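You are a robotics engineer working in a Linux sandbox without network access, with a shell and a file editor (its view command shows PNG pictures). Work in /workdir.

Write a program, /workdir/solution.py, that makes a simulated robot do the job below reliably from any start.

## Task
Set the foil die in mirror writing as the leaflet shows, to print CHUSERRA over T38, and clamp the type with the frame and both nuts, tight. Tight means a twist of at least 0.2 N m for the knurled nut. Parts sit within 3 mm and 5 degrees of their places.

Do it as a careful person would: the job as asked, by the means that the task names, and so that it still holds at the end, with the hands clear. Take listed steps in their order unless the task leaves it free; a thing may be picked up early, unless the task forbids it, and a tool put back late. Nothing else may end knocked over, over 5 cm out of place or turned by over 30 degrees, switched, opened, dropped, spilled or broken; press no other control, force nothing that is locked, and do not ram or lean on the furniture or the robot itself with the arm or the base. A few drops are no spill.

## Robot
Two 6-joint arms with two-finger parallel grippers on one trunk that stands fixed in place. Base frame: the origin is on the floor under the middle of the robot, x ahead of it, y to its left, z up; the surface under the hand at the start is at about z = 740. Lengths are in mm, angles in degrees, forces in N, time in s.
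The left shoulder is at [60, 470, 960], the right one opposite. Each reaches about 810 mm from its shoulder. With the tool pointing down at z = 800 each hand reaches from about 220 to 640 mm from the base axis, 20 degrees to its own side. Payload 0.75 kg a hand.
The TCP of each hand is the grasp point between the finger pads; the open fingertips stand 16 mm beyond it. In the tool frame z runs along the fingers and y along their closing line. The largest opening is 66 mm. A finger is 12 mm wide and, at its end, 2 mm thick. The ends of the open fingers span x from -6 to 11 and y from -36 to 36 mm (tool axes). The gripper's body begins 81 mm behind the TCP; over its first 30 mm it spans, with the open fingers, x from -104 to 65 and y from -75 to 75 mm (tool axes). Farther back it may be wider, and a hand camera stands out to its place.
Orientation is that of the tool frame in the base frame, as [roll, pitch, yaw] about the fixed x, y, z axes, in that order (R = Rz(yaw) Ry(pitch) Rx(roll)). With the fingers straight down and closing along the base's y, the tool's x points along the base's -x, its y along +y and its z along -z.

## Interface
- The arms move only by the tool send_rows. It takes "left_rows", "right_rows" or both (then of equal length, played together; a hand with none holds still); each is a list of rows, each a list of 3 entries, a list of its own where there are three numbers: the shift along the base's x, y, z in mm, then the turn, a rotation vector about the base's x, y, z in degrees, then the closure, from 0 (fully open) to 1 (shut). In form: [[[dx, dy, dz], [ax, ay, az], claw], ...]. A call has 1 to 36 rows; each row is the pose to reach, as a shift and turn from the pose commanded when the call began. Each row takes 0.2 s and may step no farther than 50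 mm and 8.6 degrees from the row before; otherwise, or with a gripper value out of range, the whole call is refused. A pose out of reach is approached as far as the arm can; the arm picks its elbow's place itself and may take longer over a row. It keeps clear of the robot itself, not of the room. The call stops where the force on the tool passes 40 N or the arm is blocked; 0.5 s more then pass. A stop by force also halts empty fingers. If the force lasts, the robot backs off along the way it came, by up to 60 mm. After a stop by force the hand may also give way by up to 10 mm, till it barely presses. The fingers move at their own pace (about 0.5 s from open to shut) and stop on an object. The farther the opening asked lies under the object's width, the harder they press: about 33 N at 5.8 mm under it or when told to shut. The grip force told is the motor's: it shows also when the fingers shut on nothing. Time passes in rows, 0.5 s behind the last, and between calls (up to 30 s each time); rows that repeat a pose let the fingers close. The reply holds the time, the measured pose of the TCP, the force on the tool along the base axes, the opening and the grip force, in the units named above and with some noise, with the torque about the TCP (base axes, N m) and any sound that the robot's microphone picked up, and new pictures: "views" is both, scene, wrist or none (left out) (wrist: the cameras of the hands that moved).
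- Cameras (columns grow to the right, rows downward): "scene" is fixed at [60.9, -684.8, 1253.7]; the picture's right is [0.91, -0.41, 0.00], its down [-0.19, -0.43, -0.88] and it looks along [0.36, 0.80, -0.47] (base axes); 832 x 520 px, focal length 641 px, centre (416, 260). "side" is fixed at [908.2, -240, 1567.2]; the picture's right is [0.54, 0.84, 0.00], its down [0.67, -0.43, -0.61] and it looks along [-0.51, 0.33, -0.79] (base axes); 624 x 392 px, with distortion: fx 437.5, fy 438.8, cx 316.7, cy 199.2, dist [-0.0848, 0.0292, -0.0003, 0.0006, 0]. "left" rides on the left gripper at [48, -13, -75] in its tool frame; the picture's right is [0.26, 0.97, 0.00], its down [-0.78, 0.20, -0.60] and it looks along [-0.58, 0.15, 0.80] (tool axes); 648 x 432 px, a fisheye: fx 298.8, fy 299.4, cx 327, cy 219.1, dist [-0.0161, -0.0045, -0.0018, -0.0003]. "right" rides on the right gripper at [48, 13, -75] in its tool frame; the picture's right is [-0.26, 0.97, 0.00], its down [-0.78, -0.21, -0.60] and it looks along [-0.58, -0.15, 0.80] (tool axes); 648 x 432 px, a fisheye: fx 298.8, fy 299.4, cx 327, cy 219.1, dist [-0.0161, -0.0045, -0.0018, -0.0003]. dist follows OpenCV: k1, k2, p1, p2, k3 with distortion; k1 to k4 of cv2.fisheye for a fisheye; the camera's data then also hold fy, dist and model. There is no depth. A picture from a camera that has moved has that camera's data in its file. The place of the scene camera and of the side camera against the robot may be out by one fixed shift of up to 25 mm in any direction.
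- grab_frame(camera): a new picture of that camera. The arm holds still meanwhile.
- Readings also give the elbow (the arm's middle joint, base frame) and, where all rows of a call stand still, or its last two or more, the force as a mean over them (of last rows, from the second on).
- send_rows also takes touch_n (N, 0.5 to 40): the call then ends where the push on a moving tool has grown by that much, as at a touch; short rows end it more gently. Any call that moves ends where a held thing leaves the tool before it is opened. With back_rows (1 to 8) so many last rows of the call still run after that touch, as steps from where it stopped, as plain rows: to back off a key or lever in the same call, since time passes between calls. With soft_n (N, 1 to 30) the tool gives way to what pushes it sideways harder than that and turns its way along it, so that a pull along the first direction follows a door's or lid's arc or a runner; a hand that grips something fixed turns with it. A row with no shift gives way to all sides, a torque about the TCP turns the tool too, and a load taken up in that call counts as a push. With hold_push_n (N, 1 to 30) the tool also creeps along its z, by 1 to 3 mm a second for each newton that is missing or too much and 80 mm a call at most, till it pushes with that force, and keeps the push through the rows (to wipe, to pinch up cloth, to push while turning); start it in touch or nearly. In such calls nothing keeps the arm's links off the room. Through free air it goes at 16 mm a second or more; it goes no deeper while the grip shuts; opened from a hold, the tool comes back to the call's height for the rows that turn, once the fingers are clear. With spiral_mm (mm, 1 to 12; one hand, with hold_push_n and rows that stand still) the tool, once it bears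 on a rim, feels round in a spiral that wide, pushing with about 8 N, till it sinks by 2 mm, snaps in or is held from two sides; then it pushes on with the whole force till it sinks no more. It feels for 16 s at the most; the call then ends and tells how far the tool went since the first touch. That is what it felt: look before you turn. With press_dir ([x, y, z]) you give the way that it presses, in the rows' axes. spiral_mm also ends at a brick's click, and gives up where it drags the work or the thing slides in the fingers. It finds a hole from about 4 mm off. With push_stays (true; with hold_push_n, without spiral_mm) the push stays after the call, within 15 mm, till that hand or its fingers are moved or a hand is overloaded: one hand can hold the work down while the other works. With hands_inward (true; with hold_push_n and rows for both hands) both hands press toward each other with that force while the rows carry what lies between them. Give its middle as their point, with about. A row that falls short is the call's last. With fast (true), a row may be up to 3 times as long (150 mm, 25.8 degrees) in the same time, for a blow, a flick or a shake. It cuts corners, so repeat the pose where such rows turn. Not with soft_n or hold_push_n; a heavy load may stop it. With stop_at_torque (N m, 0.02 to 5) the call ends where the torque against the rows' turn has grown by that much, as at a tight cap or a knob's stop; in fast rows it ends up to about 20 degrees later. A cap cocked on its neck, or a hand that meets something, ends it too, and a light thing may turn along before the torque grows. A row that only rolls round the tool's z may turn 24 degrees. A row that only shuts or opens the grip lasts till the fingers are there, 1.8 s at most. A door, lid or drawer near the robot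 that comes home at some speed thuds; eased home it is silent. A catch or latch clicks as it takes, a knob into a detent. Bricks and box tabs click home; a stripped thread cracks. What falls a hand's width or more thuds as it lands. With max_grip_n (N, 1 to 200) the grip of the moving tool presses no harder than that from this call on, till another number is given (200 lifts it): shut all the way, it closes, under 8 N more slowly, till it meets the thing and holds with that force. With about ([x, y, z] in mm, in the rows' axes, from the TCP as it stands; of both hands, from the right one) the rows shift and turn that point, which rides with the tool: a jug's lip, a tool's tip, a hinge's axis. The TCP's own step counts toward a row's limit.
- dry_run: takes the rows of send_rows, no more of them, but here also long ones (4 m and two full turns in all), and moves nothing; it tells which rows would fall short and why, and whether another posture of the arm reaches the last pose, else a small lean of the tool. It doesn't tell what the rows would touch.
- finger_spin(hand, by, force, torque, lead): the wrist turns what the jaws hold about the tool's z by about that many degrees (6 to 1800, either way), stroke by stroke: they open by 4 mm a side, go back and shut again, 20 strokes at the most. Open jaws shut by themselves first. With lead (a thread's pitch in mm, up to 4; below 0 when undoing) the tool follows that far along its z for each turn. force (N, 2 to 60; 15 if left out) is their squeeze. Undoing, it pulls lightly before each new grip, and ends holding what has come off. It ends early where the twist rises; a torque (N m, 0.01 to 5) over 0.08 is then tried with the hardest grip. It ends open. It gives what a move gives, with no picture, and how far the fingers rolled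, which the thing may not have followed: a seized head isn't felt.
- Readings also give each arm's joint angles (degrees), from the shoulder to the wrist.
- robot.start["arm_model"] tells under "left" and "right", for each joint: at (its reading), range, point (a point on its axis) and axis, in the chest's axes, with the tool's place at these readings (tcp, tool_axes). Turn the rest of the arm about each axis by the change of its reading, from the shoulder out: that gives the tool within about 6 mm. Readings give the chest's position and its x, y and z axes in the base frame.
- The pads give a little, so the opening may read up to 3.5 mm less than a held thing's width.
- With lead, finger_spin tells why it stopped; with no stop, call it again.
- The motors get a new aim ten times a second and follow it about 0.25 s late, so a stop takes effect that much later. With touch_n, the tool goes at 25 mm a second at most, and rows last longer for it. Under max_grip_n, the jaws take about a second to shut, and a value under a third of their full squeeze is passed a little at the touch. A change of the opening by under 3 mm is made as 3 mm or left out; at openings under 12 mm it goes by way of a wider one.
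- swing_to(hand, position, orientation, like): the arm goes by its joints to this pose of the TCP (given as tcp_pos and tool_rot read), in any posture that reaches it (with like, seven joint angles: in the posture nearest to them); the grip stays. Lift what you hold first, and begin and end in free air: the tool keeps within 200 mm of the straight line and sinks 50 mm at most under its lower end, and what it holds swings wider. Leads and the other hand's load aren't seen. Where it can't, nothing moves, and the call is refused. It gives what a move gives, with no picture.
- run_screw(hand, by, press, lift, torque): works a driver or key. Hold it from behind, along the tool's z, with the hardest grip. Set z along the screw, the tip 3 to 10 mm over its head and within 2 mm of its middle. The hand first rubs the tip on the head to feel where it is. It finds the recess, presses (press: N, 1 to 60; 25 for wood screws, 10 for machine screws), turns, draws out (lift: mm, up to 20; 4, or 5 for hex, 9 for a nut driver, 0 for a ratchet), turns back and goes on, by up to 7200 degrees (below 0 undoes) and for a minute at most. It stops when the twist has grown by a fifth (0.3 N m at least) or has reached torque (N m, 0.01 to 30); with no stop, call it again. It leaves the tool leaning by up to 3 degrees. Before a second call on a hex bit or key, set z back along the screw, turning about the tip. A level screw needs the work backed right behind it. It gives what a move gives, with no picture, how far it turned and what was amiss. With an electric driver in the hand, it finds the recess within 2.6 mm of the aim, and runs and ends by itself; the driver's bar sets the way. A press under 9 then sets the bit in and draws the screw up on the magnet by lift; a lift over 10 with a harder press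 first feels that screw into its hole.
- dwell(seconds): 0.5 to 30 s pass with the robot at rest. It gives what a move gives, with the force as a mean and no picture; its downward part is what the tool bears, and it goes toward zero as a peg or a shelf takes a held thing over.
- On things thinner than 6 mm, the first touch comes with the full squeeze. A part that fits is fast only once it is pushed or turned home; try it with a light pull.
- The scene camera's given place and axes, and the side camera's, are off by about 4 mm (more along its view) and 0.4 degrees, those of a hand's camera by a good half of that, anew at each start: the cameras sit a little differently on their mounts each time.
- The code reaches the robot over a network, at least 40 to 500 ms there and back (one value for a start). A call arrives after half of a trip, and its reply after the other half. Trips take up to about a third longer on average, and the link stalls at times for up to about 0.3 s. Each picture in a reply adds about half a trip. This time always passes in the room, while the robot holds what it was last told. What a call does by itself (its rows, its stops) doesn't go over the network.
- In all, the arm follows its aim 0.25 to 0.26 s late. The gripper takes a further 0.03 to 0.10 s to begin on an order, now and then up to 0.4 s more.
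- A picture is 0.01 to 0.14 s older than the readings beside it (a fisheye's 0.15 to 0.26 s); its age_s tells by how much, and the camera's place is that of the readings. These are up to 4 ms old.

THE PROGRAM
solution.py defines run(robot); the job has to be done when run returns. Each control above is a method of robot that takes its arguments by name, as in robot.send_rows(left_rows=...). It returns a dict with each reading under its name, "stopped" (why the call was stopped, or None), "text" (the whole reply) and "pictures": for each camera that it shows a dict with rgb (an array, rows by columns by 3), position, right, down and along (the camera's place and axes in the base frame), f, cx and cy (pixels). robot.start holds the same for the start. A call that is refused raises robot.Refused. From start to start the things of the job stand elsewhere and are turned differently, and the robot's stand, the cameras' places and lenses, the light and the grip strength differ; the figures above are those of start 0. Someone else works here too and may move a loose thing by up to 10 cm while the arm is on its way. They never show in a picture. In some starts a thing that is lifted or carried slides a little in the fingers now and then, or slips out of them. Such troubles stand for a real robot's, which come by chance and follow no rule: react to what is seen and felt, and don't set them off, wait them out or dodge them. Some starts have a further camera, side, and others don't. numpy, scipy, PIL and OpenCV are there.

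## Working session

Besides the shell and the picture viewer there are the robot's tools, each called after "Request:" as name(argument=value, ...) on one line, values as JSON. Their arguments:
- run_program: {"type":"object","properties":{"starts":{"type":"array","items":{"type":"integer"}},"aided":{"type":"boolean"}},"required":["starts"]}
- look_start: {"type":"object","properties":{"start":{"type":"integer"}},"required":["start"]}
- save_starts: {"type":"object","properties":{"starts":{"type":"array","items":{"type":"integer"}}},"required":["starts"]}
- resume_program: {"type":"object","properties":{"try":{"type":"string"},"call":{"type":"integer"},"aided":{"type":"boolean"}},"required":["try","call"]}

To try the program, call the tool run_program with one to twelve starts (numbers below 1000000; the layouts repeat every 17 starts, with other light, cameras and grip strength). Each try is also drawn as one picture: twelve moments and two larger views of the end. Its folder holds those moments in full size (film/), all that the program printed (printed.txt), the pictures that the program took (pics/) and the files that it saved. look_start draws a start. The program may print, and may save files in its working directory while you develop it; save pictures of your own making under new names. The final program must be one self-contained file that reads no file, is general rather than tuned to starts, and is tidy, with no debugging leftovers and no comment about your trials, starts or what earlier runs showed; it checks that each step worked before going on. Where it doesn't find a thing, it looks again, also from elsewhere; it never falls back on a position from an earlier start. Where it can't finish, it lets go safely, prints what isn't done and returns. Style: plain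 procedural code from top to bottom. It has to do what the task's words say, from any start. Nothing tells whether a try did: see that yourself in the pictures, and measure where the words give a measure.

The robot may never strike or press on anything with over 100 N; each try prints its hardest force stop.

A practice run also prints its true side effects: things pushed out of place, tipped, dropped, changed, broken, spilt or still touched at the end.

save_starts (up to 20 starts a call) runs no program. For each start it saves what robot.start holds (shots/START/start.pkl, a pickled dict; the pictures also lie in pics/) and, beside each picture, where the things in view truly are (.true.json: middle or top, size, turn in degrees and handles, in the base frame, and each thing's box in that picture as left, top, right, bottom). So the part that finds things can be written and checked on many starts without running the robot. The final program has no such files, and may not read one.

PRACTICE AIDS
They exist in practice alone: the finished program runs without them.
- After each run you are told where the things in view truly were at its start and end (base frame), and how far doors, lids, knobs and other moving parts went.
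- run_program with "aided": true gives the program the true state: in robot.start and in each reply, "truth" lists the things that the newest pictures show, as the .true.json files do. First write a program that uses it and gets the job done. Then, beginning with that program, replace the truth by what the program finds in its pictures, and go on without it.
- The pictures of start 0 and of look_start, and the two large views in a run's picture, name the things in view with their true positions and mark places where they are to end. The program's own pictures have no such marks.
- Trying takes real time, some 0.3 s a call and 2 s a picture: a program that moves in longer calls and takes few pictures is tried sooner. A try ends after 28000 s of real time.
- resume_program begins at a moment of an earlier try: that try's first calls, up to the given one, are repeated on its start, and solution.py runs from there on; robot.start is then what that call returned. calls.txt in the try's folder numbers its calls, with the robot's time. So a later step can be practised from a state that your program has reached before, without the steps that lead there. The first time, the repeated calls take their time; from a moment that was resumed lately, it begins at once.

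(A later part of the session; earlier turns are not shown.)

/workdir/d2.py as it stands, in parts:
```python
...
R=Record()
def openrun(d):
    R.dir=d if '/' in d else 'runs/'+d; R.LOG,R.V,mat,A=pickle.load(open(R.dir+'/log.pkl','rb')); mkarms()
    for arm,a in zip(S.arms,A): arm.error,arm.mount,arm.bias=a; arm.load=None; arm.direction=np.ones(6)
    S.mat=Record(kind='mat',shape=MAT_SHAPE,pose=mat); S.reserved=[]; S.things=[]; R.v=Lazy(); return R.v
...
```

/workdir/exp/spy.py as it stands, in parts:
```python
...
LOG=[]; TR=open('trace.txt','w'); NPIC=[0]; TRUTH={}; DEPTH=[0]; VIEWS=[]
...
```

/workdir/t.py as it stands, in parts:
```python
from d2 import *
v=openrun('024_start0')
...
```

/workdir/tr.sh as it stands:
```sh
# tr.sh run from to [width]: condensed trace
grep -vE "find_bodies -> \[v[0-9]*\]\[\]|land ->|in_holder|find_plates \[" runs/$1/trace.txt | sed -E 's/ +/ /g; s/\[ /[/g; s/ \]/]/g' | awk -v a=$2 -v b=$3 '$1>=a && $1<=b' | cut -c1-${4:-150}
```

```bash
cd /workdir; grep "check_type\|=====" runs/024_start3/trace.txt | head -30 | cut -c1-150; cat tins.py; python3 tins.py 024_start3 024_start0 024_start8 | head -70
```

```text
  39  153  ===== bringing the holder within reach
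  65  237  ===== setting type C
  95  346      check_type -> C True -0.3 [-0.  -0.3]/[-9 -1] [-0.5 -0.2]/[-1  0] (5s)
  95  346  ===== setting type H
 115  423      check_type -> H True 0.3 [ 0.2 -0.2]/[2 1] [ 0.5 -0.2]/[1 0] [ 0.5 -0.2]/[-5  4] (9s)
 115  423  ===== setting type U
 129  475      check_type -> U True -0.0 [ 0.1 -0.2]/[-5 -1] [-0.1 -0.2]/[-1  0] (4s)
 129  475  ===== setting type S
 212  774      check_type -> S True 1.5 [ 1.6 -0.2]/[-8 -1] [ 1.3 -0.2]/[-1  0] (4s)
 212  774  ===== setting type E
 242  883      check_type -> E True 2.2 [ 2.4 -0.2]/[-9 -1] [2.1 0. ]/[ 0 -1] (2s)
 242  883  ===== setting type R
 265  964      check_type -> R True -6.5 [-6.6 -0.2]/[ 2 -1] [-6.3 -0.3]/[ 1 -1] [-6.3 -0.3]/[-3  6] (6s)
 265  964  ===== setting type R
 296 1070      check_type -> R True -0.3 [-0.  -0.3]/[-6 -1] [-0.5 -0.2]/[ 0 -1] (3s)
 296 1070  ===== setting type A
 329 1182      check_type -> A True 2.6 [ 2.6 -0.3]/[-6 -1] [ 2.6 -0.3]/[ 0 -1] (3s)
 329 1182  ===== setting type T
 360 1294      check_type -> T True -0.1 [-0.  -0.3]/[-5 -1] [-0.3 -0.3]/[-1  0] (6s)
 360 1294  ===== setting type 3
 376 1356      check_type -> 3 True 0.7 [ 0.7 -0.5]/[3 1] [ 0.9 -0.3]/[1 0] [ 0.7 -0.2]/[-5  4] (9s)
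 376 1356  ===== setting type 8
 404 1463      check_type -> 8 True 1.4 [1.4 0.2]/[-3 -1] [1.9 0.2]/[1 0] [1.4 0. ]/[-6  4] (12s)
 404 1463  ===== lining up the type
 408 1480  check_type -> U True 1.5 [ 1.2 -0.2]/[-5  3] [ 1.7 -0.2]/[ 1 -2] 
 408 1480  check_type -> H True 0.7 [0.6 0. ]/[-6  3] [0.8 0. ]/[ 0 -2] 
 408 1480  check_type -> R True -11.6 [ 2.  -0.2]/[-2  3] [-11.7  -0.2]/[-3  5] [-11.5  -0.2]/[ 1 -2] 
 408 1480  check_type -> E True 2.5 [ 2.2 -0.2]/[-3  3] [ 2.5 -0.2]/[-5  5] [2.7 0. ]/[-1 -2] 
 408 1480  check_type -> T True 0.1 [-0.1 -0.5]/[-4  6] [ 0.4 -0.2]/[1 1] 
 408 1480  check_type -> A True 2.3 [ 2.1 -0.2]/[-2  5] [ 2.6 -0.2]/[ 2 -2] 
import sys,re,glob
for f in sys.argv[1:]:
    out=[];cur=None;plan=''
    for l in open(f'runs/{f}/trace.txt'):
        l=re.sub(' +',' ',l).replace('[ ','[').replace(' ]',']')
        if 'plan_move ->' in l: plan=l.split('plan(')[-1].split(')')[0] if 'plan(' in l else ''
        m=re.search(r'seat_type (\w+) seat type (.) (\d)',l)
        if m: cur=[f'{l.split()[0]} {m[2]}{m[3]} {m[1][0]}',plan.split()[3] if plan else '']; out.append(cur)
        elif cur is not None:
            if 'see_load' in l: cur.append('h'+l.split('hold ')[1].split(']')[0]+']')
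            elif 'in_holder' in l:
                s=l.split('-> ')[1].strip()
                if s!=cur[-1]: cur.append(s)
            elif 'check_type' in l: cur.append(' '.join(l.split('-> ')[1].split()[1:3])); cur=None
            elif 'STOPPED' in l: cur.append('STOP')
            elif '=====' in l: cur=None
    print('==',f)
    for c in out[:16]: print(' '.join(c))
== 024_start3
84 C0 l th20 h[9.6 0.1 32.4] [43.8 17.8 14.] [50.4 17.6 14.1] [50.6 17.5 13.9] True -0.3
101 H0 l th0 h[4.8 -0.3 32.5] [27. 18.4 14.7] [37. 18.6 14.6] True 0.3
120 U0 l th10 h[3.7 0.2 33.6] [10.7 17.8 13.6] [20. 17.8 13.7] True -0.0
202 S0 l th20 h[7. 0. 32.5] [-3. 17.4 14.] [5. 17.3 13.8] [7.1 17.3 14.3] True 1.5
230 E0 l th20 h[5.8 0.1 32.3] [-16.6 17.9 13.6] [-9.4 17.1 13.5] [-7.6 17.2 13.4] [-5.7 17.1 13.6] True 2.2
252 R0 l th10 h[-9.4 0. 31.9] [-32.6 18. 13.4] [-22.4 17.5 13.3] [-20.7 17.8 13.3] True -6.5
286 R0 l th10 h[3.8 0.1 33.] [-46.7 17.9 13.7] [-36.3 17.7 13.4] True -0.3
318 A0 l th10 h[4.9 -0.1 33.6] [-48.8 18.1 13.1] [-48.8 18. 13.] True 2.6
350 T0 l th10 h[4.1 -0. 31.1] [4.5 -18.4 14.8] [12.8 -18.5 14.9] True -0.1
365 30 l th0 h[4.4 0. 33.6] [-9.1 -18. 13.8] [0.2 -17.9 13.6] True 0.7
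385 80 r th30 h[-7.2 -0. 33.3] [-11.5 -17.4 13.2] [-11.7 -17.4 13.3] True 1.4
== 024_start0
87 C0 r th30 h[9.9 -0.3 29.9] [43. 17.8 13.9] [50.5 17.3 14.] True -0.0
106 H0 l th0 h[-0.5 0. 34.5] [27.4 17.8 13.9] [33.9 17.7 14.2] [36.1 17.8 14.] True 0.6
121 U0 l th0 h[4.9 -0.5 31.4] [11.2 18. 16.6]
126 U1 l th0 h[4.4 -0.2 32.7] [11.4 18. 14.8] [19. 18. 14.8] [19.9 17.8 14.8] True -0.0
144 S0 l th10 h[-2.6 -0.4 32.3] [-1.9 17.3 15.2] [4.8 17.4 15.5] [7. 17.5 15.] True 1.2
160 E0 l th10 h[-3.1 0.1 33.1] [-16. 17.9 14.1] [-8.2 18. 14.2] [-6.8 18. 14.2] True 1.3
265 R0 l th10 h[-3. -0. 32.9] [-29.9 17.5 14.2] [-21.4 17.6 14.3] True 0.1
== 024_start8
337 C0 l th10 h[2.8 -0.1 32.6] [41.8 18.2 13.2] [50. 18.4 13.1] [50.7 18.2 13.] True -0.9
373 H0 l th0 h[0.9 -0.2 33.] [24.7 17.9 14.2] [34.6 18.1 14.4] [36. 18. 14.4] True 0.6
397 U0 r th30 h[12.6 -0.1 29.6] [11.1 17.5 12.9] [19.3 17.6 13.] [20.4 17.5 13.4] True 1.3
418 S0 l th0 h[2. -0.6 32.8] [-4.3 17.8 15.5] [5.2 18. 15.1] [5.7 17.8 15.2] True 0.4
440 E0 l th0 h[1. -0.3 33.5] [-17.7 17.6 13.6] [-8.6 17.8 13.2] [-7.6 17.9 13.1] [-6.3 17.9 13.] True 1.9
478 R0 l th10 h[3.4 0.2 35.3] [-30.3 18.2 13.6] [-20. 18.4 13.6] True 1.1
560 R0 l th20 h[-10.6 -0. 30.2] [-45.7 18.4 14.1] [-37.3 18.3 14.1] [-36.5 18.5 14.2] [-35.2 18.5 14.2] True -4.8
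602 A0 l th10 h[2.7 -0.1 35.8] [-49.6 18.5 14.3] [-49.5 18.5 14.3] True 1.8
623 T0 l th0 h[3.4 0.1 33.2] [5.3 -17.6 13.2] [12.1 -17.7 12.8] True 0.3
644 30 l th0 h[0. -0.1 33.] [-9.1 -17.5 12.6] [-0.8 -17.3 12.7] True -0.8
678 80 l th10 h[3.5 0.1 35.9] [-11.2 -17.3 13.4] [-11.2 -17.5 13.4] True 1.5
```

```bash
cd /workdir; bash tr.sh 024_start8 0 330 230 | cut -c1-230 | head -60
```

```text
 34 105 locate <holder [0. 0. 20.] yaw 0.0 lean 0> [v0 v2 v4 v5 v6 v7 v8 v9 v10 v11 v12 v13 v14 v15 v1 v3 v16 v17 v18 v19 v20 v21 v22 v23 v24 v25 v26 v27]
 34 105 find_plate -> True <holder [433. 77.7 768.] yaw -89.8 lean 0 |holder d[-0. 0.7 -0.] yaw -90 tilt 0> (6s)
 34 105 locate <frame [0. 0. 4.] yaw 0.0 lean 0> [v0 v2 v4 v5 v6 v7 v8 v9 v10 v11 v12 v13 v14 v15 v1 v3 v16 v17 v18 v19 v20 v21 v22 v23 v24 v25 v26 v27]
 34 105 find_plate -> True <frame [507.6 291.7 752.7] yaw -90.0 lean 1 |frame d[0.6 -0.3 0.7] yaw -90 tilt 0> (7s)
 34 105 find_bodies -> [v25 v26 v27][<type [584.8 355.8 747.1] yaw 15.6 lean 90 |R d[0.8 -0.2 0.1] yaw 31 tilt 90> <type [577.2 166. 746.9] yaw -37.4 lean 90 |3 d[0.2 0. 0.9] yaw 37 tilt 90> <type [339.6 415.4 747.1] yaw -1.1 lean
 34 105 examine [576.4 165.4 746.9]
 39 151 find_bodies -> [v28 v29 v30][<type [577.3 165.9 746.8] yaw -88.9 lean 90 |3 d[0.3 -0.1 0.8] yaw 37 tilt 90>] 
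 39 151 examine [584. 355.3 747.1]
 43 170 find_bodies -> [v31 v32 v33][<type [583.9 355.6 747.1] yaw 55.6 lean 90 |R d[-0.1 -0.4 0.1] yaw 31 tilt 90>] 
 43 170 examine [339.8 414.4 747.1]
 46 189 find_bodies -> [v34 v35 v36][<type [340.5 415.6 747.1] yaw -24.1 lean 90 |H d[0.5 0.6 -0.9] yaw -78 tilt 90>] 
 46 189 ===== bringing the holder within reach
 46 189 holder_target -> [413. 97.7 748.] yaw -100 from <holder [433. 77.7 768.] yaw -89.8 lean 0 |holder d[-0. 0.7 -0.] yaw -90 tilt 0> mat [438.5 77.1 748.] 0.2 
 46 189 advance <T [351.2 103.4 762.1] yaw 113.4 lean 0 |T d[0.2 0.4 0.1] yaw 113 tilt 0> None
 46 189 plan_move -> plan(left w16 j26.0 th0 tw0 put) 
 48 199 still_there -> True v37 <T [350.3 102.4 762.] yaw 113.0 lean 0 |T d[-0.7 -0.6 0.] yaw 113 tilt 0> 
 52 210 pick -> True width 14.8 (14s)
 52 210 put_down left plan(left w16 j26.0 th0 tw0 put)
 53 214 see_load -> v38 <T [421.4 264.9 806.1] yaw 149.7 lean 2 |T d[-0.6 -0.1 2.1] yaw 150 tilt 0> hold [3. -0. 32.7] 
 57 225 still_there -> True v39 <T [414.5 270.6 762.] yaw 150.2 lean 0 |T d[0.5 -0.4 -0.] yaw 150 tilt 0> 
 57 225 drag 0 [-25.3 16.1 0.]
 60 235 see_holder v40 <holder [432.4 77.2 768.1] yaw -89.8 lean 0 |holder d[-0.6 0.2 0.1] yaw -90 tilt 0> s0.78
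 66 250 STOPPED stopped in row 7 (right hand): the force on the tool passed its limit at 40 N (the readings are from after the stop); the commanded pose is now the measured one
 66 252 drag raises Mishap('stopped in row 7 (right hand): the force on the tool passed its limit at 40 N (the readings are from after the stop); the commanded pose is now the measured one')
 66 252 recover
 69 257 find_again <holder [432.4 77.2 768.1] yaw -89.8 lean 0 |holder d[3.4 0.2 0.1] yaw -93 tilt 0>
 75 286 locate <holder [432.4 77.2 768.1] yaw -89.8 lean 0 |holder d[3.4 0.2 0.1] yaw -93 tilt 0> [v41 v42 v43]
 75 286 find_plate -> True <holder [428.9 74.9 768.] yaw -93.2 lean 0 |holder d[-0.1 -2.1 -0.] yaw -93 tilt 0> 
 75 286 drag 0 [-21.6 20.9 0.]
 78 300 see_holder v44 <holder [428.8 77.4 767.9] yaw -92.9 lean 0 |holder d[-0.2 0.4 -0.1] yaw -93 tilt 0> s0.88
 85 318 STOPPED stopped in row 6 (right hand): the force on the tool passed its limit at 40 N (the readings are from after the stop); the commanded pose is now the measured one
 85 320 drag raises Mishap('stopped in row 6 (right hand): the force on the tool passed its limit at 40 N (the readings are from after the stop); the commanded pose is now the measured one')
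 85 320 recover
 88 326 find_again <holder [428.8 77.4 767.9] yaw -92.9 lean 0 |holder d[-0.2 0.4 -0.1] yaw -93 tilt 0>
 93 348 locate <holder [428.8 77.4 767.9] yaw -92.9 lean 0 |holder d[-0.2 0.4 -0.1] yaw -93 tilt 0> [v45 v46 v47]
 93 348 find_plate -> True <holder [428.2 76.4 768.] yaw -93.1 lean 0 |holder d[-0.8 -0.6 -0.] yaw -93 tilt 0> 
 93 348 drag 0 [-22. 20.4 0.]
 96 360 see_holder v48 <holder [428.5 77.4 767.9] yaw -92.9 lean 0 |holder d[-0.5 0.4 -0.1] yaw -93 tilt 0> s0.85
 103 378 STOPPED stopped in row 9 (right hand): the force on the tool passed its limit at 40 N (the readings are from after the stop); the commanded pose is now the measured one
 103 381 drag raises Mishap('stopped in row 9 (right hand): the force on the tool passed its limit at 40 N (the readings are from after the stop); the commanded pose is now the measured one')
 103 381 recover
 106 386 find_again <holder [428.5 77.4 767.9] yaw -92.9 lean 0 |holder d[0.5 0.4 -0.1] yaw -93 tilt 0>
 111 409 locate <holder [428.5 77.4 767.9] yaw -92.9 lean 0 |holder d[0.5 0.4 -0.1] yaw -93 tilt 0> [v49 v50 v51]
 111 409 find_plate -> True <holder [427.9 75.8 768.] yaw -93.3 lean 0 |holder d[-0.1 -1.2 -0.] yaw -93 tilt 0> 
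 111 409 drag 0 [-21.4 21. 0.]
 114 420 see_holder v52 <holder [428.4 77.9 767.6] yaw -93.2 lean 0 |holder d[0.4 0.9 -0.4] yaw -93 tilt 0> s0.87
 120 435 STOPPED stopped in row 9 (right hand): the force on the tool passed its limit at 40 N (the readings are from after the stop); the commanded pose is now the measured one
 120 438 drag raises Mishap('stopped in row 9 (right hand): the force on the tool passed its limit at 40 N (the readings are from after the stop); the commanded pose is now the measured one')
 120 438 recover
 123 444 find_again <holder [428.4 77.9 767.6] yaw -93.2 lean 0 |holder d[0.4 0.9 -0.4] yaw -93 tilt 0>
 128 466 locate <holder [428.4 77.9 767.6] yaw -93.2 lean 0 |holder d[0.4 0.9 -0.4] yaw -93 tilt 0> [v53 v54 v55]
 128 466 find_plate -> True <holder [428.1 76.7 768.] yaw -93.3 lean 0 |holder d[0.1 -0.3 -0.] yaw -93 tilt 0> 
 128 466 drag 0 [-22. 20.4 0.]
 131 478 see_holder v56 <holder [428.3 77.8 767.9] yaw -93.2 lean 0 |holder d[0.3 0.8 -0.1] yaw -93 tilt 0> s0.90
 138 497 STOPPED stopped in row 8 (right hand): the force on the tool passed its limit at 40 N (the readings are from after the stop); the commanded pose is now the measured one
 138 499 drag raises Mishap('stopped in row 8 (right hand): the force on the tool passed its limit at 40 N (the readings are from after the stop); the commanded pose is now the measured one')
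 138 499 recover
 141 505 find_again <holder [428.3 77.8 767.9] yaw -93.2 lean 0 |holder d[0.3 0.8 -0.1] yaw -93 tilt 0>
 146 528 locate <holder [428.3 77.8 767.9] yaw -93.2 lean 0 |holder d[0.3 0.8 -0.1] yaw -93 tilt 0> [v57 v58 v59]
 146 528 find_plate -> True <holder [427.8 76.7 768.] yaw -93.7 lean 0 |holder d[-0.2 -0.3 -0.] yaw -93 tilt 0> 
```

```bash
cd /workdir; cat > tcalls.py <<'E'
from d2 import *
v=openrun(sys.argv[1])
for i in range(int(sys.argv[2])-1,int(sys.argv[3])):
    k,kw,r=R.LOG[i]
    a='right' if 'right_rows' in kw or kw.get('hand')=='right' else 'left'
    rows=kw.get(a+'_rows')
    print(i+1,a[0],k[:5],len(rows) if rows else '', (np.array(rows[-1][0]),np.array(rows[-1][1]),round(rows[-1][2],2)) if rows else '','->',np.array(r[a+'_tcp_pos']),np.array(r[a+'_tool_rot']),'F',np.array(r[a+'_force']),'w',r[a+'_grip_width'],(r['stopped'] or '')[:18])
E
sed -i 's/^from d2 import \*/from d2 import *\nimport sys/' tcalls.py; python3 tcalls.py 024_start8 59 67 | sed 's/array//g; s/  */ /g'; python3 tcalls.py 024_start8 79 86| sed 's/array//g; s/  */ /g';  python3 tcalls.py 024_start8 296 326| sed 's/array//g; s/  */ /g'; bash tr.sh 024_start8 286 330 230
```

```text
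59 l send_ 14 (([-105.65, 195.81, 114.51]), ([-0.29, 0.26, 30.47]), 0.59) -> [330.3 452.3 949.9] [177.1 0.8 179.4] F [13.2 -1.5 0.4] w 27.0 
60 r send_ 19 (([ 99.3 , 460.76, -108.31]), ([ 1.95, -17.38, 34.81]), 0.67) -> [423.8 5.2 837.2] [-176.4 16.6 -144.5] F [-10.8 -17.2 1. ] w 21.5 
61 r send_ 16 (([ 1.6 , -0.85, -25.86]), ([ 0.47, -0.2 , 0.01]), 0.67) -> [424.8 5.6 813.7] [-176.8 16.8 -144.6] F [-8.2 -9.4 2.9] w 21.5 
62 r send_ 15 (([-0.35, 0.08, -0.63]), ([-0.01, -0.03, 0.06]), 0.67) -> [424.5 5.6 812.6] [-176.6 16.9 -144.4] F [ -9.4 -15.6 2.6] w 21.5 
63 r send_ 10 (([ 4.27, 2.94, -19.22]), ([0.06, 0.11, 0.04]), 0.67) -> [428.6 9.1 792.6] [-176.6 16.8 -144.4] F [-12.3 -15. 3.8] w 21.5 
64 r send_ 2 (([0., 0., 0.]), ([0., 0., 0.]), 1.0) -> [429.1 8.9 792.4] [-176.7 16.8 -144.4] F [-14.6 -19. 4.3] w 7.4 
65 r send_ 11 (([-27.68, 18.45, 21.41]), ([ 1.13, -0.6 , 0.19]), 1.0) -> [420.5 9. 792.7] [-176. 16.7 -146. ] F [14. 5.8 -5.4] w 7.4 
66 r send_ 9 (([-18.28, 14.02, -21.65]), ([-1.33, 0.87, -0.05]), 1.0) -> [420.5 9.1 792.7] [-174.9 16. -147.2] F [4.3 8.8 3.6] w 7.4 stopped in row 7 (
67 r send_ 2 (([0., 0., 0.]), ([0., 0., 0.]), 0.74) -> [420.6 9.3 792.7] [-174.9 16.1 -147. ] F [2.1 3.3 0.3] w 17.4 
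79 r send_ 16 (([ 0.28, 3.94, -25.75]), ([ 0.57, -0.29, 0.24]), 0.67) -> [416.6 4.9 811.9] [-176.5 16. -129.7] F [-10.1 -15.2 3. ] w 22.2 
80 r send_ 15 (([ 0.44, -0.38, -0.02]), ([-0.02, -0.1 , 0.17]), 0.67) -> [418.1 4. 810.8] [-176.4 16. -129.1] F [ -9.2 -13.8 3.5] w 22.2 
81 r send_ 15 (([-0.48, 0.16, 0.64]), ([ 0.03, -0.04, -0.17]), 0.67) -> [417.4 4.5 812.1] [-176.1 16.3 -129.4] F [ -8.3 -13.4 4.1] w 22.2 
82 r send_ 10 (([ 3.54, 3.84, -19.37]), ([0.01, 0.21, 0.13]), 0.67) -> [419.2 8.7 791.6] [-176.4 16.2 -129.4] F [-10.9 -13.2 3.2] w 22.2 
83 r send_ 2 (([0., 0., 0.]), ([0., 0., 0.]), 1.0) -> [420.1 7.8 791.7] [-176.5 16.2 -129.6] F [-6.1 -8.7 5.9] w 7.0 
84 r send_ 11 (([-22.97, 19.3 , -0.28]), ([-0.31, 0.29, -0.1 ]), 1.0) -> [420.6 8.8 791.9] [-175.4 15.3 -131.1] F [ -8. -31.4 6.5] w 7.0 
85 r send_ 11 (([-22.19, 19.99, 0.32]), ([ 0.18, -0.03, -0.05]), 1.0) -> [420.7 8.7 792. ] [-174.8 15. -132.2] F [ 7.4 11.3 3.9] w 7.4 stopped in row 6 (
86 r send_ 2 (([0., 0., 0.]), ([0., 0., 0.]), 0.74) -> [420.6 8.7 792. ] [-174.7 15. -131.9] F [3.3 3.7 0.6] w 17.4 
296 l send_ 29 (([ -6.78, -51.71, -75.96]), ([ 19.53, 9.34, -143.19]), 0.67) -> [407.4 6. 799.7] [176. 2.1 75.8] F [ 10.9 -16.1 -0.1] w 21.8 
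297 l send_ 17 (([ -1.15, 2.87, -27.48]), ([ 0.01, 0.05, -0.51]), 0.67) -> [407.3 11.5 781.5] [176. 2.4 75.7] F [-4.4 6.4 4.3] w 22.2 
298 l send_ 15 (([2.53, 1.44, 2.17]), ([-0.53, -0.04, 0.18]), 0.67) -> [411.1 13.1 781.7] [175.6 2.7 75.9] F [-8.9 14.5 3.2] w 21.8 
299 l send_ 15 (([2.38, 1.62, 2.15]), ([-0.48, -0. , 0.17]), 0.67) -> [413.8 13.1 787.2] [175. 3.7 76. ] F [0.2 1.9 3.3] w 21.8 
300 l send_ 15 (([0.91, 3.19, 1.84]), ([-0.03, 0.4 , 0.1 ]), 0.67) -> [414.1 17.2 787.4] [175.8 3.5 75.9] F [-6.6 9.3 2.8] w 21.8 
301 l send_ 15 (([1.88, 2.15, 2.05]), ([-0.34, 0.12, 0.15]), 0.67) -> [415.5 20. 787.8] [175.9 3.6 76.2] F [-13.4 18. 1.9] w 21.8 
302 l send_ 15 (([1.52, 2.51, 1.98]), ([-0.24, 0.21, 0.14]), 0.67) -> [417.4 21.9 788. ] [176.3 4. 76.5] F [-3. 4.3 1.3] w 21.8 
303 l send_ 10 (([ -0.11, -2.54, -17.45]), ([-0.3 , 0.18, -0.05]), 0.67) -> [418.7 19.2 781.6] [175.8 4.5 76.1] F [-10.9 13.9 9.4] w 22.6 
304 l send_ 2 (([0., 0., 0.]), ([0., 0., 0.]), 1.0) -> [413.1 20.7 781.1] [176.9 3.8 75.4] F [ 6.5 -6.3 2.9] w 0.4 stopped in row 1 (
305 l send_ 2 (([0., 0., 0.]), ([0., 0., 0.]), 0.84) -> [413.2 20.7 781.2] [176.8 3.8 75.3] F [-1.3 1.1 0.9] w 10.4 
306 l send_ 16 (([15.77, 15.64, 69.56]), ([-0.6 , -0.9 , 2.53]), 0.84) -> [425.4 36.6 834. ] [177.2 3.3 77.6] F [ 2.6 -3.5 -6.5] w 10.4 
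307 l swing -> [411.8 26.4 822.2] [178. 2.8 75.9] F [-14.7 18.3 0.8] w 10.4 
308 l send_ 30 (([26.88, 80.95, 77.54]), ([ 5.49, 23.54, 143.49]), 0.84) -> [438.3 102.2 884. ] [-179.7 -13.7 -139.5] F [ 16.5 -12.3 -2.1] w 10.4 
309 l send_ 19 (([-16.37, 1.56, 4.35]), ([ 5.75, -41.42, -79.04]), 0.84) -> [423.5 106.9 892. ] [176.7 22.1 137.7] F [ 9.2 -8.6 -3.6] w 10.4 
310 l send_ 19 (([-6.24, -4. , -8.02]), ([ 5.3 , 1.72, -80.03]), 0.84) -> [415.2 102.3 897. ] [178.9 19.1 57.9] F [-13.9 9.8 -0.6] w 10.4 
311 l send_ 2 (([0., 0., 0.]), ([0., 0., 0.]), 0.67) -> [415.6 102. 897.3] [178.8 19.1 57.9] F [-8.2 4.7 -0.8] w 22.2 
312 l send_ 8 (([ 9.72, -74.97, -48.71]), ([ 8.75, -6. , 19.38]), 0.67) -> [423.1 29.7 846.6] [176.9 8.4 76.6] F [-15.1 17.4 1.1] w 22.2 
313 l send_ 16 (([ 1.21, 2.74, -27.37]), ([ 0.01, 0.04, -0.23]), 0.67) -> [428.7 30. 823. ] [176.2 8.6 76.5] F [ 2.2 -2. 4.5] w 22.2 
314 l send_ 15 (([-3.66, -2.71, -1.99]), ([ 0.2 , 0.36, -0.46]), 0.67) -> [423.7 27.6 819.7] [177. 8.3 76.1] F [-4.7 6.1 3. ] w 22.2 
315 l send_ 15 (([-2.63, -3.24, -1.86]), ([ 0.04, 0.06, -0.44]), 0.67) -> [420.7 25. 817.5] [176.8 8.2 75.5] F [-2.7 4.6 3.9] w 22.2 
316 l send_ 15 (([-3.51, -2.81, -1.96]), ([ 0.15, 0.31, -0.37]), 0.67) -> [417.1 23.4 814.2] [177.3 8.1 75.4] F [-9.6 10.7 2.1] w 22.2 
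317 l send_ 15 (([-3.03, -2.79, -1.95]), ([ 0.15, 0.15, -0.46]), 0.67) -> [413.9 20.5 811.2] [177.6 7.9 74.7] F [-13.7 18.3 0.6] w 22.2 
318 l send_ 15 (([-2.35, -3.15, -1.66]), ([-0.02, 0.01, -0.24]), 0.67) -> [411.3 17.1 810.6] [177.6 7.8 74.5] F [-9.4 12.4 2.3] w 22.2 
319 l send_ 10 (([ -7.2 , -9.63, -20.1 ]), ([-1.54, 1.79, 0.61]), 0.67) -> [404.6 7.7 790.7] [178.8 9.7 75.4] F [-8.6 11. 3.5] w 22.2 
320 l send_ 2 (([0., 0., 0.]), ([0., 0., 0.]), 1.0) -> [405.8 7. 790.7] [178.6 10. 75.3] F [-3.4 6.2 5.8] w 7.4 
321 l send_ 7 (([-8.24, 5.94, 18.14]), ([-1.26, -1.51, -2.63]), 1.0) -> [394.2 10.9 791.1] [178. 10.3 72.4] F [ 18.8 -25.7 -8.6] w 7.4 
322 l send_ 5 (([ 2.53, 5.02, -0.25]), ([ 0.03, -0.01, 0.13]), 1.0) -> [391.7 12.1 791.1] [178. 10.5 72.1] F [ 16.3 -28.1 -8. ] w 7.4 
323 l send_ 5 (([3.93, 3. , 0. ]), ([ 0.03, -0.02, 0. ]), 1.0) -> [390.6 12.8 791.1] [178.3 10.5 71.8] F [ 10.2 -21. -8.2] w 7.4 
324 l send_ 8 (([-12.72, -17.31, 5.81]), ([-2.66, 0.85, -2.56]), 1.0) -> [390. 13.1 791.5] [178.7 11.4 70.2] F [-6.4 11.5 -9.8] w 7.4 
325 l send_ 2 (([0., 0., 0.]), ([0., 0., 0.]), 0.67) -> [387.7 8.5 792.9] [178.7 12.7 70.4] F [ 9.3 -11. -5.1] w 22.2 
326 l send_ 15 (([ 3.23, 7.85, 45.78]), ([-0.08, 0.12, 0.45]), 0.67) -> [389.3 13.5 837.4] [178.9 12.5 70.9] F [-2.8 2.9 -7.5] w 22.2 
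 286 999 STOPPED stopped in row 6 (right hand): the force on the tool passed its limit at 40 N (the readings are from after the stop); the commanded pose is now the measured one
 286 1001 drag raises Mishap('stopped in row 6 (right hand): the force on the tool passed its limit at 40 N (the readings are from after the stop); the commanded pose is now the measured one')
 286 1001 recover
 289 1006 find_again <holder [427.5 78.5 768.] yaw -93.6 lean 0 |holder d[7.5 -12.5 -0.] yaw -98 tilt 0>
 294 1029 locate <holder [427.5 78.5 768.] yaw -93.6 lean 0 |holder d[7.5 -12.5 -0.] yaw -98 tilt 0> [v89 v90 v91]
 294 1029 find_plate -> True <holder [419.8 89.4 768.] yaw -98.9 lean 0 |holder d[-0.2 -1.6 -0.] yaw -98 tilt 0> 
 294 1029 drag 0 [-8. 8.4 0.]
 296 1038 see_holder v92 <holder [419.7 91. 766.7] yaw -98.7 lean 0 |holder d[-0.3 0. -1.3] yaw -98 tilt 0> s0.90
 304 1064 STOPPED stopped in row 1 (left hand): the force on the tool passed its limit at 50 N (the readings are from after the stop); the commanded pose is now the measured one
 304 1065 drag raises Mishap('stopped in row 1 (left hand): the force on the tool passed its limit at 50 N (the readings are from after the stop); the commanded pose is now the measured one')
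 304 1065 recover
 307 1071 find_again <holder [419.7 91. 766.7] yaw -98.7 lean 0 |holder d[-1.3 2. -1.3] yaw -98 tilt 0>
 310 1087 locate <holder [419.7 91. 766.7] yaw -98.7 lean 0 |holder d[-1.3 2. -1.3] yaw -98 tilt 0> [v93 v94 v95]
 310 1087 find_plate -> True <holder [420. 90.1 768.] yaw -97.4 lean 0 |holder d[-1. 1.1 -0.] yaw -98 tilt 0> 
 310 1087 drag 0 [-10.1 8.1 0.]
 312 1092 see_holder v96 <holder [420.5 89.9 766.6] yaw -97.6 lean 0 |holder d[-0.5 0.9 -1.4] yaw -98 tilt 0> s0.92
 326 1132 see_holder v97 <holder [411.9 93.6 767.3] yaw -104.1 lean 0 |holder d[-0.1 0.6 -0.7] yaw -104 tilt 0> s0.97
 326 1132 ===== setting type C
 326 1132 advance <C [521.4 122.6 762.1] yaw 43.8 lean 0 |C d[0.4 -0.4 0.1] yaw 43 tilt 0> seat type C
 326 1132 plan_move -> plan(left w16 j26.0 th10 tw0 SEAT) 
 328 1140 still_there -> True v98 <C [520.1 122.2 762.1] yaw 44.0 lean 0 |C d[-0.9 -0.8 0.1] yaw 43 tilt 0> 
```

```bash
cd /workdir; cat > t.py <<'E'
from d2 import *
v=openrun('024_start8')
for i in (59,64,65,66,70,84,85,86,90,102,103,104,110,120,125,140,160,180,200,220,240,260,280,288,289):
    k,kw,r=R.LOG[i-1]; print(i,k,list(kw)[:1],r['left_tcp_pos'],r['left_tool_rot'],(r['stopped'] or '')[:10])
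E
python3 t.py
```

```text
59 send_rows ['left_rows'] [330.3, 452.3, 949.9] [177.1, 0.8, 179.4] 
64 send_rows ['right_rows'] [327.8, 453.4, 949.2] [177.0, 0.6, 179.5] 
65 send_rows ['right_rows'] [327.7, 453.4, 949.3] [177.0, 0.6, 179.6] 
66 send_rows ['right_rows'] [327.6, 453.2, 949.3] [177.2, 0.6, 179.5] stopped in
70 send_rows ['right_rows'] [328.3, 453.3, 950.0] [177.2, 0.6, 179.6] 
84 send_rows ['right_rows'] [326.9, 454.0, 946.3] [176.5, 0.2, 179.1] 
85 send_rows ['right_rows'] [326.7, 453.8, 946.3] [176.6, 0.2, 179.1] stopped in
86 send_rows ['right_rows'] [326.8, 453.8, 946.4] [176.6, 0.2, 179.1] 
90 send_rows ['left_rows'] [404.3, 50.8, 882.7] [178.3, -19.2, 39.7] 
102 send_rows ['right_rows'] [325.0, 452.3, 945.4] [176.9, -0.3, 179.2] 
103 send_rows ['right_rows'] [324.9, 452.0, 945.4] [177.0, -0.3, 179.2] stopped in
104 send_rows ['right_rows'] [325.0, 452.0, 945.6] [177.0, -0.3, 179.2] 
110 send_rows ['left_rows'] [416.9, 64.3, 889.5] [174.2, 17.0, -159.1] 
120 send_rows ['right_rows'] [325.4, 451.0, 943.4] [176.8, -0.9, 179.3] stopped in
125 send_rows ['left_rows'] [402.8, 48.2, 880.4] [178.1, -20.6, 40.1] 
140 send_rows ['right_rows'] [325.3, 450.9, 941.0] [176.8, -1.4, 179.6] 
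160 swing_to ['hand'] [326.4, 451.5, 940.4] [176.7, -1.8, 179.7] 
180 send_rows ['right_rows'] [328.1, 450.8, 938.4] [176.5, -2.0, 179.8] 
200 send_rows ['right_rows'] [330.5, 451.4, 935.9] [176.7, -2.4, -180.0] 
220 send_rows ['right_rows'] [329.9, 451.6, 931.8] [176.4, -2.7, 180.0] 
240 send_rows ['left_rows'] [419.9, 60.1, 872.7] [-178.7, 18.4, -139.8] 
260 send_rows ['left_rows'] [418.3, 59.6, 872.5] [-178.6, 18.0, -139.3] 
280 send_rows ['right_rows'] [327.2, 449.6, 923.2] [175.4, -4.5, -179.3] 
288 send_rows ['right_rows'] [326.5, 449.8, 923.7] [175.6, -4.4, -179.2] 
289 swing_to ['hand'] [326.6, 449.8, 923.7] [175.6, -4.4, -179.2] 
```

```bash
cd /workdir; bash tr.sh 024_start16 335 380 230 | cut -c1-230; grep -n "see_load" runs/024_start3/trace.txt | sed -E 's/ +/ /g' | sed -n 1,30p | grep " <R"; grep -n "see_load" runs/024_start8/trace.txt | sed -E 's/ +/ /g' | grep " <R"
```

```text
 337 1174 pick -> True width 59.4 (16s)
 337 1174 put_down left plan(left w60.0 j66.0 th0 tw0 put)
 339 1183 see_load -> v114 <frame [379.8 45.6 796.2] yaw -149.8 lean 1 |frame d[-0.2 0.6 0.2] yaw -150 tilt 2> hold [0.6 -0.4 18.6] 
 343 1194 still_there -> True v115 <frame [390.8 52.7 752.] yaw -150.1 lean 0 |frame d[-0.2 0.7 0.] yaw -150 tilt 0> 
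 343 1194 advance <frame [390.8 52.7 752.] yaw -150.1 lean 0 |frame d[-0.2 0.7 0.] yaw -150 tilt 0> seat the frame
 343 1194 plan_move -> plan(right w60.0 j66.0 th20 tw0 SEAT) 
 346 1208 still_there -> True v116 <frame [389.2 52.4 752.] yaw -150.0 lean 0 |frame d[-1.8 0.4 -0.] yaw -150 tilt 0> 
 350 1219 pick -> True width 59.4 (15s)
 350 1219 seat_frame right seat the frame 0
 351 1219 STOPPED stopped in row 19 (right hand): the held thing left the tool; the commanded pose is now the measured one
 351 1224 seat_frame raises Mishap('stopped in row 19 (right hand): the held thing left the tool; the commanded pose is now the measured one')
 351 1224 advance raises Mishap('stopped in row 19 (right hand): the held thing left the tool; the commanded pose is now the measured one')
 351 1224 recover
 354 1228 find_again <frame [423.8 -80.2 752.] yaw -103.4 lean 4>
 357 1242 locate <frame [423.8 -80.2 752.] yaw -103.4 lean 4> [v117 v118 v119]
 357 1242 find_plate -> False <frame [423.8 -80.2 752.] yaw -103.4 lean 4> 
 357 1242 find_plate -> False <frame [423.8 -80.2 752.] yaw -103.4 lean 4> 
201: 253 921 see_load -> v82 <R [387.9 97. 823. ] yaw 7.1 lean 14 |R d[ 4.9 0. -0. ] yaw 5 tilt 6> hold [-9.4 0. 31.9] 
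219: 273 990 see_load -> v87 <R [377.6 -14.6 808.8] yaw -60.6 lean 3 |R d[-0.4 -0.6 0.8] yaw -61 tilt 0> hold [ 2. 0.2 25.9] 
229: 287 1039 see_load -> v90 <R [356. 96.3 826.6] yaw 5.4 lean 6 |R d[ 1. -0.7 1.6] yaw 6 tilt 6> hold [ 3.8 0.1 33. ] 
277: 463 1650 see_load -> v126 <R [372.1 -40.3 808.6] yaw -60.1 lean 2 |R d[-0.9 0.7 1.6] yaw -60 tilt 1> hold [ 2.4 0.1 26.6] 
287: 479 1706 see_load -> v129 <R [432. 115.8 828. ] yaw -103.7 lean 7 |R d[-1. -0.2 0. ] yaw -104 tilt 6> hold [ 3.4 0.2 35.3] 
346: 562 1999 see_load -> v148 <R [430.8 110.3 821.8] yaw -105.0 lean 13 |R d[-1.2 -3.7 -0.2] yaw -104 tilt 6> hold [-10.6 -0. 30.2] 
```

```bash
cd /workdir; cat dev.py; cat p/50_edges.py p/40_camera.py
```

```text
import glob,pickle,sys,time,json,os
import mont
exec(compile(''.join(open(f).read() for f in sorted(glob.glob('p/*.py'))),'solution','exec'))
np.set_printoptions(precision=2,suppress=True,linewidth=170)
DATA={int(f.split('start')[1].split('/')[0]):f for f in sorted(glob.glob('runs/01[23]_start*/log.pkl'))}
def mkarms():
    S.arms=[Record(name=n,side=s,shoulder=np.array([60,470*s,960.]),error=np.zeros(9),trim=np.zeros(6),direction=np.zeros(6),closure=0.,aim=np.zeros(6)) for n,s in(('left',1),('right',-1))]
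def load(st):
    start,LOG=pickle.load(open(DATA[st],'rb')); mkarms(); S.reply=start; V=[]; T={}
    for arm in S.arms:
        arm.mount=inverse(tool_pose(arm))@given_pose(start['pictures'][arm.name]); arm.mat_colour=(0,0); V.append(new_view(arm,10)); V[-1].phase=0; V[-1].truth=start['truth']
    parks=0
    for k,kw,b,r in LOG:
        S.reply=r
        for arm in S.arms:
            if arm.name in r.get('pictures',{}): V.append(new_view(arm,10)); V[-1].phase=1 if parks<2 else 2 if parks<4 else 3; V[-1].truth=r['truth']
            if k=='send_rows' and arm.name+'_rows' in kw and 'views' not in kw and norm(np.array(r[arm.name+'_tcp_pos'])-[300,330*arm.side,960])<8: parks+=1
    return V
def truths(V):
    T={}
    for v in V:
        for t in v.truth: T[(t['name'],tuple(t['centre']))]=t
    return list(T.values())
def bgr(v): return np.ascontiguousarray(v.rgb[...,::-1])
NAMES={'three':'3','eight':'8','six':'6'}
def tthing(t):
    n=t['name']; c=t['centre']; P=shift(c[0],c[1],t['foot_top_z'][0])@turn(Z,t['yaw'])
    if n=='type board': return Record(kind='mat',shape=MAT_SHAPE,pose=shift(c[0],c[1],MAT)@turn(Z,t['yaw']+90),t=t,glyph=None)
    if n=='type holder': return Record(kind='holder',shape=HOLDER_SHAPE,pose=P,t=t,glyph=None)
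    if n=='clamp frame': return Record(kind='frame',shape=FRAME_SHAPE,pose=P,t=t,glyph=None)
    if n=='knurled nut': return Record(kind='nut',shape=NUT_SHAPE,pose=P,t=t,glyph=None)
    if n.endswith(' type'):
        g=n.split()[1]; g=NAMES.get(g,g.upper()); return Record(kind='type',glyph=g,shape=TYPE_SHAPES[g],pose=P,t=t)
def tthings(v): return [x for x in map(tthing,v.truth) if x]
def overlay(v,things,sc=2,col=(0,255,0),im=None,allpts=False):
    if im is None: im=cv2.resize(bgr(v),None,fx=sc,fy=sc,interpolation=cv2.INTER_CUBIC)
    for th in things:
        P,o,_,w=edge_misses(v,th,[x for x in things if x is not th],3)
        for p,ww in zip(project(v,P),w): cv2.circle(im,tuple(np.round(((p+.5)*sc-.5)*8).astype(int)),6,col if ww>.3 else (0,0,255),-1,cv2.LINE_AA,3)
    return im
def setup(st,fine=True):
    V=load(st); C=sorted([v for v in V if v.phase<3],key=lambda v:v.arm.name); S.things=[]
    for arm in S.arms: fit_mount(arm,[v for v in C if v.arm is arm])
    for v in V: v.pose=true_pose(v.arm,v.q)@v.arm.mount; v.clear=clear_of_fingers(v,4)
    S.mat=Record(shape=MAT_SHAPE,pose=find_mat_roughly(V[:4]),kind='mat'); calibrate_roughly(C)
    if fine: calibrate(C,[S.mat])
    for v in V: v.pose=true_pose(v.arm,v.q)@v.arm.mount
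    return V,C
def camerr(st,V):
    K,A=pickle.load(open(f'v/cam{st}.pkl','rb')); G=S.mat.pose@inverse([a[1] for a in A if a[0]['name']=='type board'][0])
    return G,np.array([difference(true_pose(v.arm,v.q)@shift(0,0,40),G@k[2]@inverse(v.arm.mount)@shift(0,0,40)) for v,k in zip(V,K) if k[3]>.6 and k[6]==3])
# ---------------------------------------------------------------- fitting shapes to the edges in pictures

def hidden(eye, points, thing):
    back = inverse(thing.pose)
    eye, points = apply(back, eye[None]), apply(back, points)
    reach = norm(points - eye)[:, None]
    ray = (points - eye)[:, None] / reach[..., None] + 1e-9
    first, second = (thing.shape.boxes[:, 0] + 0.03 - eye) / ray, (thing.shape.boxes[:, 1] - 0.03 - eye) / ray
    enter, leave = np.minimum(first, second).max(2), np.maximum(first, second).min(2)
    return ((enter < leave) & (leave > 0) & (enter < reach - 0.02)).any(1)


def edge_offsets(view, spots, normals, reach):
    """How far along each normal the picture has an edge, and how clear it is."""
    steps = np.arange(-reach - 1, reach + 1.1, 0.5)
    beside = normals[:, ::-1] * [1.5, -1.5]
    profile = sample(light(view), np.array([spots - beside, spots, spots + beside])[:, :, None] + normals[:, None] * steps[:, None]).mean(0)
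    slope = norm(profile[:, 2:] - profile[:, :-2])
    before, middle, after, steps = slope[:, :-2], slope[:, 1:-1], slope[:, 2:], steps[2:-2]
    contrast = (middle >= before) * (middle > after) * middle / (norm(profile[:, 2:-2]) + 0.01) ** 0.55
    best = (np.minimum(contrast, 0.1 + contrast / 10) * np.exp(-(steps / reach) ** 2)).argmax(1)
    pick = np.arange(len(best)), best
    offset = steps[best] + (before - after)[pick] / np.minimum(before - 2 * middle + after, -1e-9)[pick] / 4
    return offset, np.clip(contrast[pick] / 0.05 - 0.35, 0, 1)


def visible_edges(view, thing, others):
    """The visible edge points of a thing, their edges' numbers and normals in the picture, and the pixels per mm across these."""
    eye, points = view.pose[:3, 3], apply(thing.pose, thing.shape.points)
    seen = np.flatnonzero((sample(view.clear, project(view, points)) > 0.99) & (norm(points - eye) < 420))
    for other in [thing] + others:
        seen = seen[~hidden(eye, points[seen], other)]
    points, along = points[seen], thing.shape.along[seen] @ thing.pose[:3, :3].T
    slopes = np.stack([project(view, points + axis * 0.1) - project(view, points) for axis in np.eye(3)], 1) * 10
    normals = unit(np.einsum("ni,nij->nj", along, slopes))[:, ::-1] * [-1, 1]
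    return points, thing.shape.which[seen], normals, np.einsum("nij,nj->ni", slopes, normals)


def edge_misses(view, thing, others, reach):
    """Visible edge points of a thing, with the pixels by which they miss the picture's edges, their slopes and their weights."""
    points, which, normals, slopes = visible_edges(view, thing, others)
    spots = project(view, points)
    offsets, weights = edge_offsets(view, spots, normals, reach)
    if reach < 3:
        apart = spots[:, None] - spots
        crowded = ((np.abs(np.sum(apart * normals[:, None], 2)) < 2.5) & (norm(apart) < 5.5)
                   & (np.abs(normals @ normals.T) > 0.93) & (np.abs(which[:, None] - which) > 1))
        points, offsets, slopes, weights = (values[~crowded.any(1)] for values in (points, offsets, slopes, weights))
    return points, offsets, slopes, weights


def scan(view, things, others, motions):
    """Of many motions, the one that lays the things' edges on the clearest edges in the picture."""
    found = [visible_edges(view, thing, others + things) for thing in things]
    points, _, normals, _ = (np.concatenate(column) for column in zip(*found))
    every = len(points) // 400 + 1
    points, normals, scores = points[::every], 1.5 * normals[::every], []
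    shade = cv2.GaussianBlur(np.sqrt(light(view)), (0, 0), 0.7)
    for some in np.array_split(motions, len(motions) // 500 + 1):
        spots = project(view, apply(some, points))
        contrast = norm(sample(shade, spots + normals) - sample(shade, spots - normals)) * sample(view.clear, spots)
        scores.append(np.sqrt(np.minimum(contrast, 0.25)).sum(1))
    return motions[np.concatenate(scores).argmax()]


def fit(views, things, spread, reaches=(6, 4, 2.5, 2, 2), others=(), axes=np.eye(4), pivot=None):
    """The rigid motion that lays the things' edges on the pictures' edges, and the share of edge points that then agree.

    spread gives the likely turn about and shift along the given axes; the turn is about the pivot.
    """
    pivot = things[0].pose[:3, 3] if pivot is None else pivot
    frame = np.kron(np.eye(2), axes[:3, :3])
    prior = frame @ np.diag(1 / np.square(spread, dtype=float)) @ frame.T
    step, motion = np.zeros(6), np.eye(4)
    for reach in reaches:
        moved = [Record(shape=thing.shape, pose=motion @ thing.pose) for thing in things]
        found = [edge_misses(view, thing, [other for other in moved if other is not thing] + list(others), reach)
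                 for view in views for thing in moved]
        points, misses, slopes, weights = (np.concatenate(column) for column in zip(*found))
        slopes = np.c_[np.radians(np.cross(points - pivot - step[3:], slopes)), slopes]
        change = np.zeros(6)
        for _ in range(5):
            trust = weights / (1 + ((misses - slopes @ change) * 4 / reach) ** 2) * 4 / reach**2 * min(60 / (weights.sum() + 1), 1)
            change = np.linalg.solve(slopes.T * trust @ slopes + prior, slopes.T * trust @ misses - prior @ step)
        step += change
        motion = nudged(shift(*pivot), step) @ shift(*-pivot)
    return motion, np.sum(weights * (np.abs(misses - slopes @ change) < 1)) / max(len(weights), 20)


# ---------------------------------------------------------------- pictures

# A finger as convex pieces; x and z in the tool frame, y from the middle of the jaws when they are shut.
FINGER = [np.array([(x, y, z) for x, z, *across in piece for y in across]) for piece in (
    [(6, 16.4, 0.2, 2.5), (-3.4, 16.4, 0.2, 2.5), (17, -37, 5.5, 26), (-22, -37, 5.5, 26)],
    [(17, -37, 5.5, 26), (23.6, -44, 6.2, 28), (26, -51, 6.8, 30), (22, -58, 7.4, 30), (-28, -56, 7, 28), (-22, -37, 5.5, 26)],
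    [(17, -58, 7.5, 31), (17, -80, 9, 31), (-21, -58, 7.5, 31), (-21, -80, 9, 31)])]


def on_both_fingers(points, width):
    return [(points + [0, width / 2, 0]) * [1, side, 1] for side in (1, -1)]


def bent(angle, lens):
    square = angle * angle
    return 1 + square * (lens[0] + square * (lens[1] + square * (lens[2] + square * lens[3])))


def pixels(view, local):
    """Where points given in the camera's own axes show in its fisheye picture."""
    radius = np.hypot(local[..., 0], local[..., 1]) + 1e-9
    angle = np.arctan2(radius, local[..., 2])
    return local[..., :2] * (angle * bent(angle, view.lens) / radius)[..., None] * view.focal + view.centre


def project(view, points):
    return pixels(view, (points - view.pose[:3, 3]) @ view.pose[:3, :3])


def rays(view, spots):
    flat = (spots - view.centre) / view.focal
    angle = norm(flat)
    for _ in range(5):
        angle = norm(flat) / bent(angle, view.lens)
    return np.concatenate([unit(flat) * np.sin(angle)[..., None], np.cos(angle)[..., None]], -1) @ view.pose[:3, :3].T


def at_height(view, spots, height):
    ray = rays(view, spots)
    return view.pose[:3, 3] + ray * ((height - view.pose[2, 3]) / np.minimum(ray[..., 2], -0.05))[..., None]


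def sample(image, spots):
    """The picture's values at any array of pixel positions; zero outside it."""
    flat = spots.reshape(-1, 2).astype(np.float32)
    padded = np.resize(flat, (len(flat) // 1024 + 1, 1024, 2))
    values = cv2.remap(np.asarray(image, np.float32), padded, None, cv2.INTER_LINEAR)
    return values.reshape((-1,) + image.shape[2:])[:len(flat)].reshape(spots.shape[:-1] + image.shape[2:])


def light(view):
    """The picture in linear light."""
    return cv2.LUT(view.rgb, np.linspace(0, 1, 256, dtype=np.float32) ** 2.2)


def outline(view, points):
    """The outline of a convex body in the picture."""
    sight = points - view.pose[:3, 3]
    axis = unit(unit(sight).mean(0))
    across = np.linalg.svd(axis[None])[2][1:]
    corners = points[cv2.convexHull((sight @ across.T / (sight @ axis)[:, None]).astype(np.float32), returnPoints=False).ravel()]
    return project(view, np.linspace(corners, np.roll(corners, -1, 0), 8, endpoint=False, axis=1).reshape(-1, 3))


def painted(view, bodies, grow=0):
    """Mask of the pixels that convex bodies cover."""
    mask = np.zeros(view.rgb.shape[:2], np.uint8)
    for body in bodies:
        cv2.fillPoly(mask, [np.round(outline(view, body) * 8).astype(np.int32)], 1, shift=3)
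    return cv2.dilate(mask, cv2.getStructuringElement(cv2.MORPH_ELLIPSE, (2 * grow + 1,) * 2)) > 0


def clear_of_fingers(view, margin):
    tool = view.pose @ inverse(view.arm.mount)
    fingers = [apply(tool, side) for piece in FINGER for side in on_both_fingers(piece, view.opening)]
    rows, columns = np.indices(view.rgb.shape[:2])
    inside = np.hypot(columns - view.centre[0], rows - view.centre[1]) < 1.05 * view.focal[0]
    return inside & ~painted(view, fingers, margin)


def given_pose(picture):
    pose = shift(*picture["position"])
    pose[:3, :3] = Rotation.from_matrix(np.array([picture["right"], picture["down"], picture["along"]]).T).as_matrix()
    return pose


def new_view(arm, margin=3):
    """The hand camera's picture in the last reply, with its colours sorted out."""
    picture = S.reply["pictures"][arm.name]
    q = read_joints(arm)
    view = Record(arm=arm, q=q, opening=opening(arm), pose=true_pose(arm, q) @ arm.mount, rgb=picture["rgb"],
                  focal=np.array([picture["f"], picture["fy"]]), centre=np.array([picture["cx"], picture["cy"]]),
                  lens=picture["dist"])
    view.clear = clear_of_fingers(view, margin)
    smooth = cv2.GaussianBlur(view.rgb.astype(np.float32), (0, 0), 0.8)
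    red, green, blue = np.moveaxis(np.log(smooth + 6), -1, 0)
    blue, yellow, bright = blue - red, green - (blue + red) / 2, smooth.mean(-1)
    lit = view.clear & (bright > 40)
    counts, levels = np.histogram(blue[lit], np.arange(-0.1, 0.9, 0.02))
    counts = np.convolve(counts, np.ones(3), "same")
    mat = lit & (blue > levels[np.flatnonzero(counts >= counts.max() / 4)[-1]] - 0.08)
    if mat.sum() > 4000 and np.median(blue[mat]) > arm.mat_colour[0] - 0.12:
        arm.mat_colour = np.median(blue[mat]), np.median(yellow[mat])
    blue, yellow = blue - arm.mat_colour[0], yellow - arm.mat_colour[1]
    view.blue, view.bright = np.float16(blue), np.uint8(bright)
    view.brass = np.float16(np.clip((yellow - 0.085 - np.clip(bright - 200, 0, 30) / 700) / 0.04, -1, 1))
    view.steel = np.float16(np.clip(np.minimum(-blue - 0.12, 0.43 + blue - 2 * yellow) / 0.05, -1, 1) * lit)
    return view
```

```bash
cd /workdir; bash tr.sh 024_start16 357 480 200 | cut -c1-200 | head -40; cat runs/024_start16/printed.txt
```

```text
 357 1242 locate <frame [423.8 -80.2 752.] yaw -103.4 lean 4> [v117 v118 v119]
 357 1242 find_plate -> False <frame [423.8 -80.2 752.] yaw -103.4 lean 4> 
 357 1242 find_plate -> False <frame [423.8 -80.2 752.] yaw -103.4 lean 4> 
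 386 1333 find_plate -> False <frame [423.8 -80.2 752.] yaw -103.4 lean 4> 
 386 1333 find_plate -> True <frame [627.4 92.1 794.1] yaw -85.6 lean 1> 
 386 1333 find_again <holder [384.6 -117. 767.8] yaw -89.6 lean 0 |holder d[-0.4 0. -0.2] yaw -90 tilt 0>
 389 1348 locate <holder [384.6 -117. 767.8] yaw -89.6 lean 0 |holder d[-0.4 0. -0.2] yaw -90 tilt 0> [v144 v145 v146]
 389 1348 find_plate -> True <holder [384.6 -116.2 768.] yaw -89.8 lean 0 |holder d[-0.4 0.8 -0.] yaw -90 tilt 0> 
 389 1348 advance <frame [627.4 92.1 794.1] yaw -85.6 lean 1> seat the frame
 389 1348 plan_move -> None 
 389 1348 plan_clearing <frame [627.4 92.1 794.1] yaw -85.6 lean 1> seat the frame
 389 1348 rake_frame
 389 1348 rake_frame raises Unfinished('the frame is out of reach')
 389 1348 advance raises Unfinished('the frame is out of reach')
 389 1348 Traceback (most recent call last):
Not done: putting on the frame and all that follows (the frame is out of reach).
```

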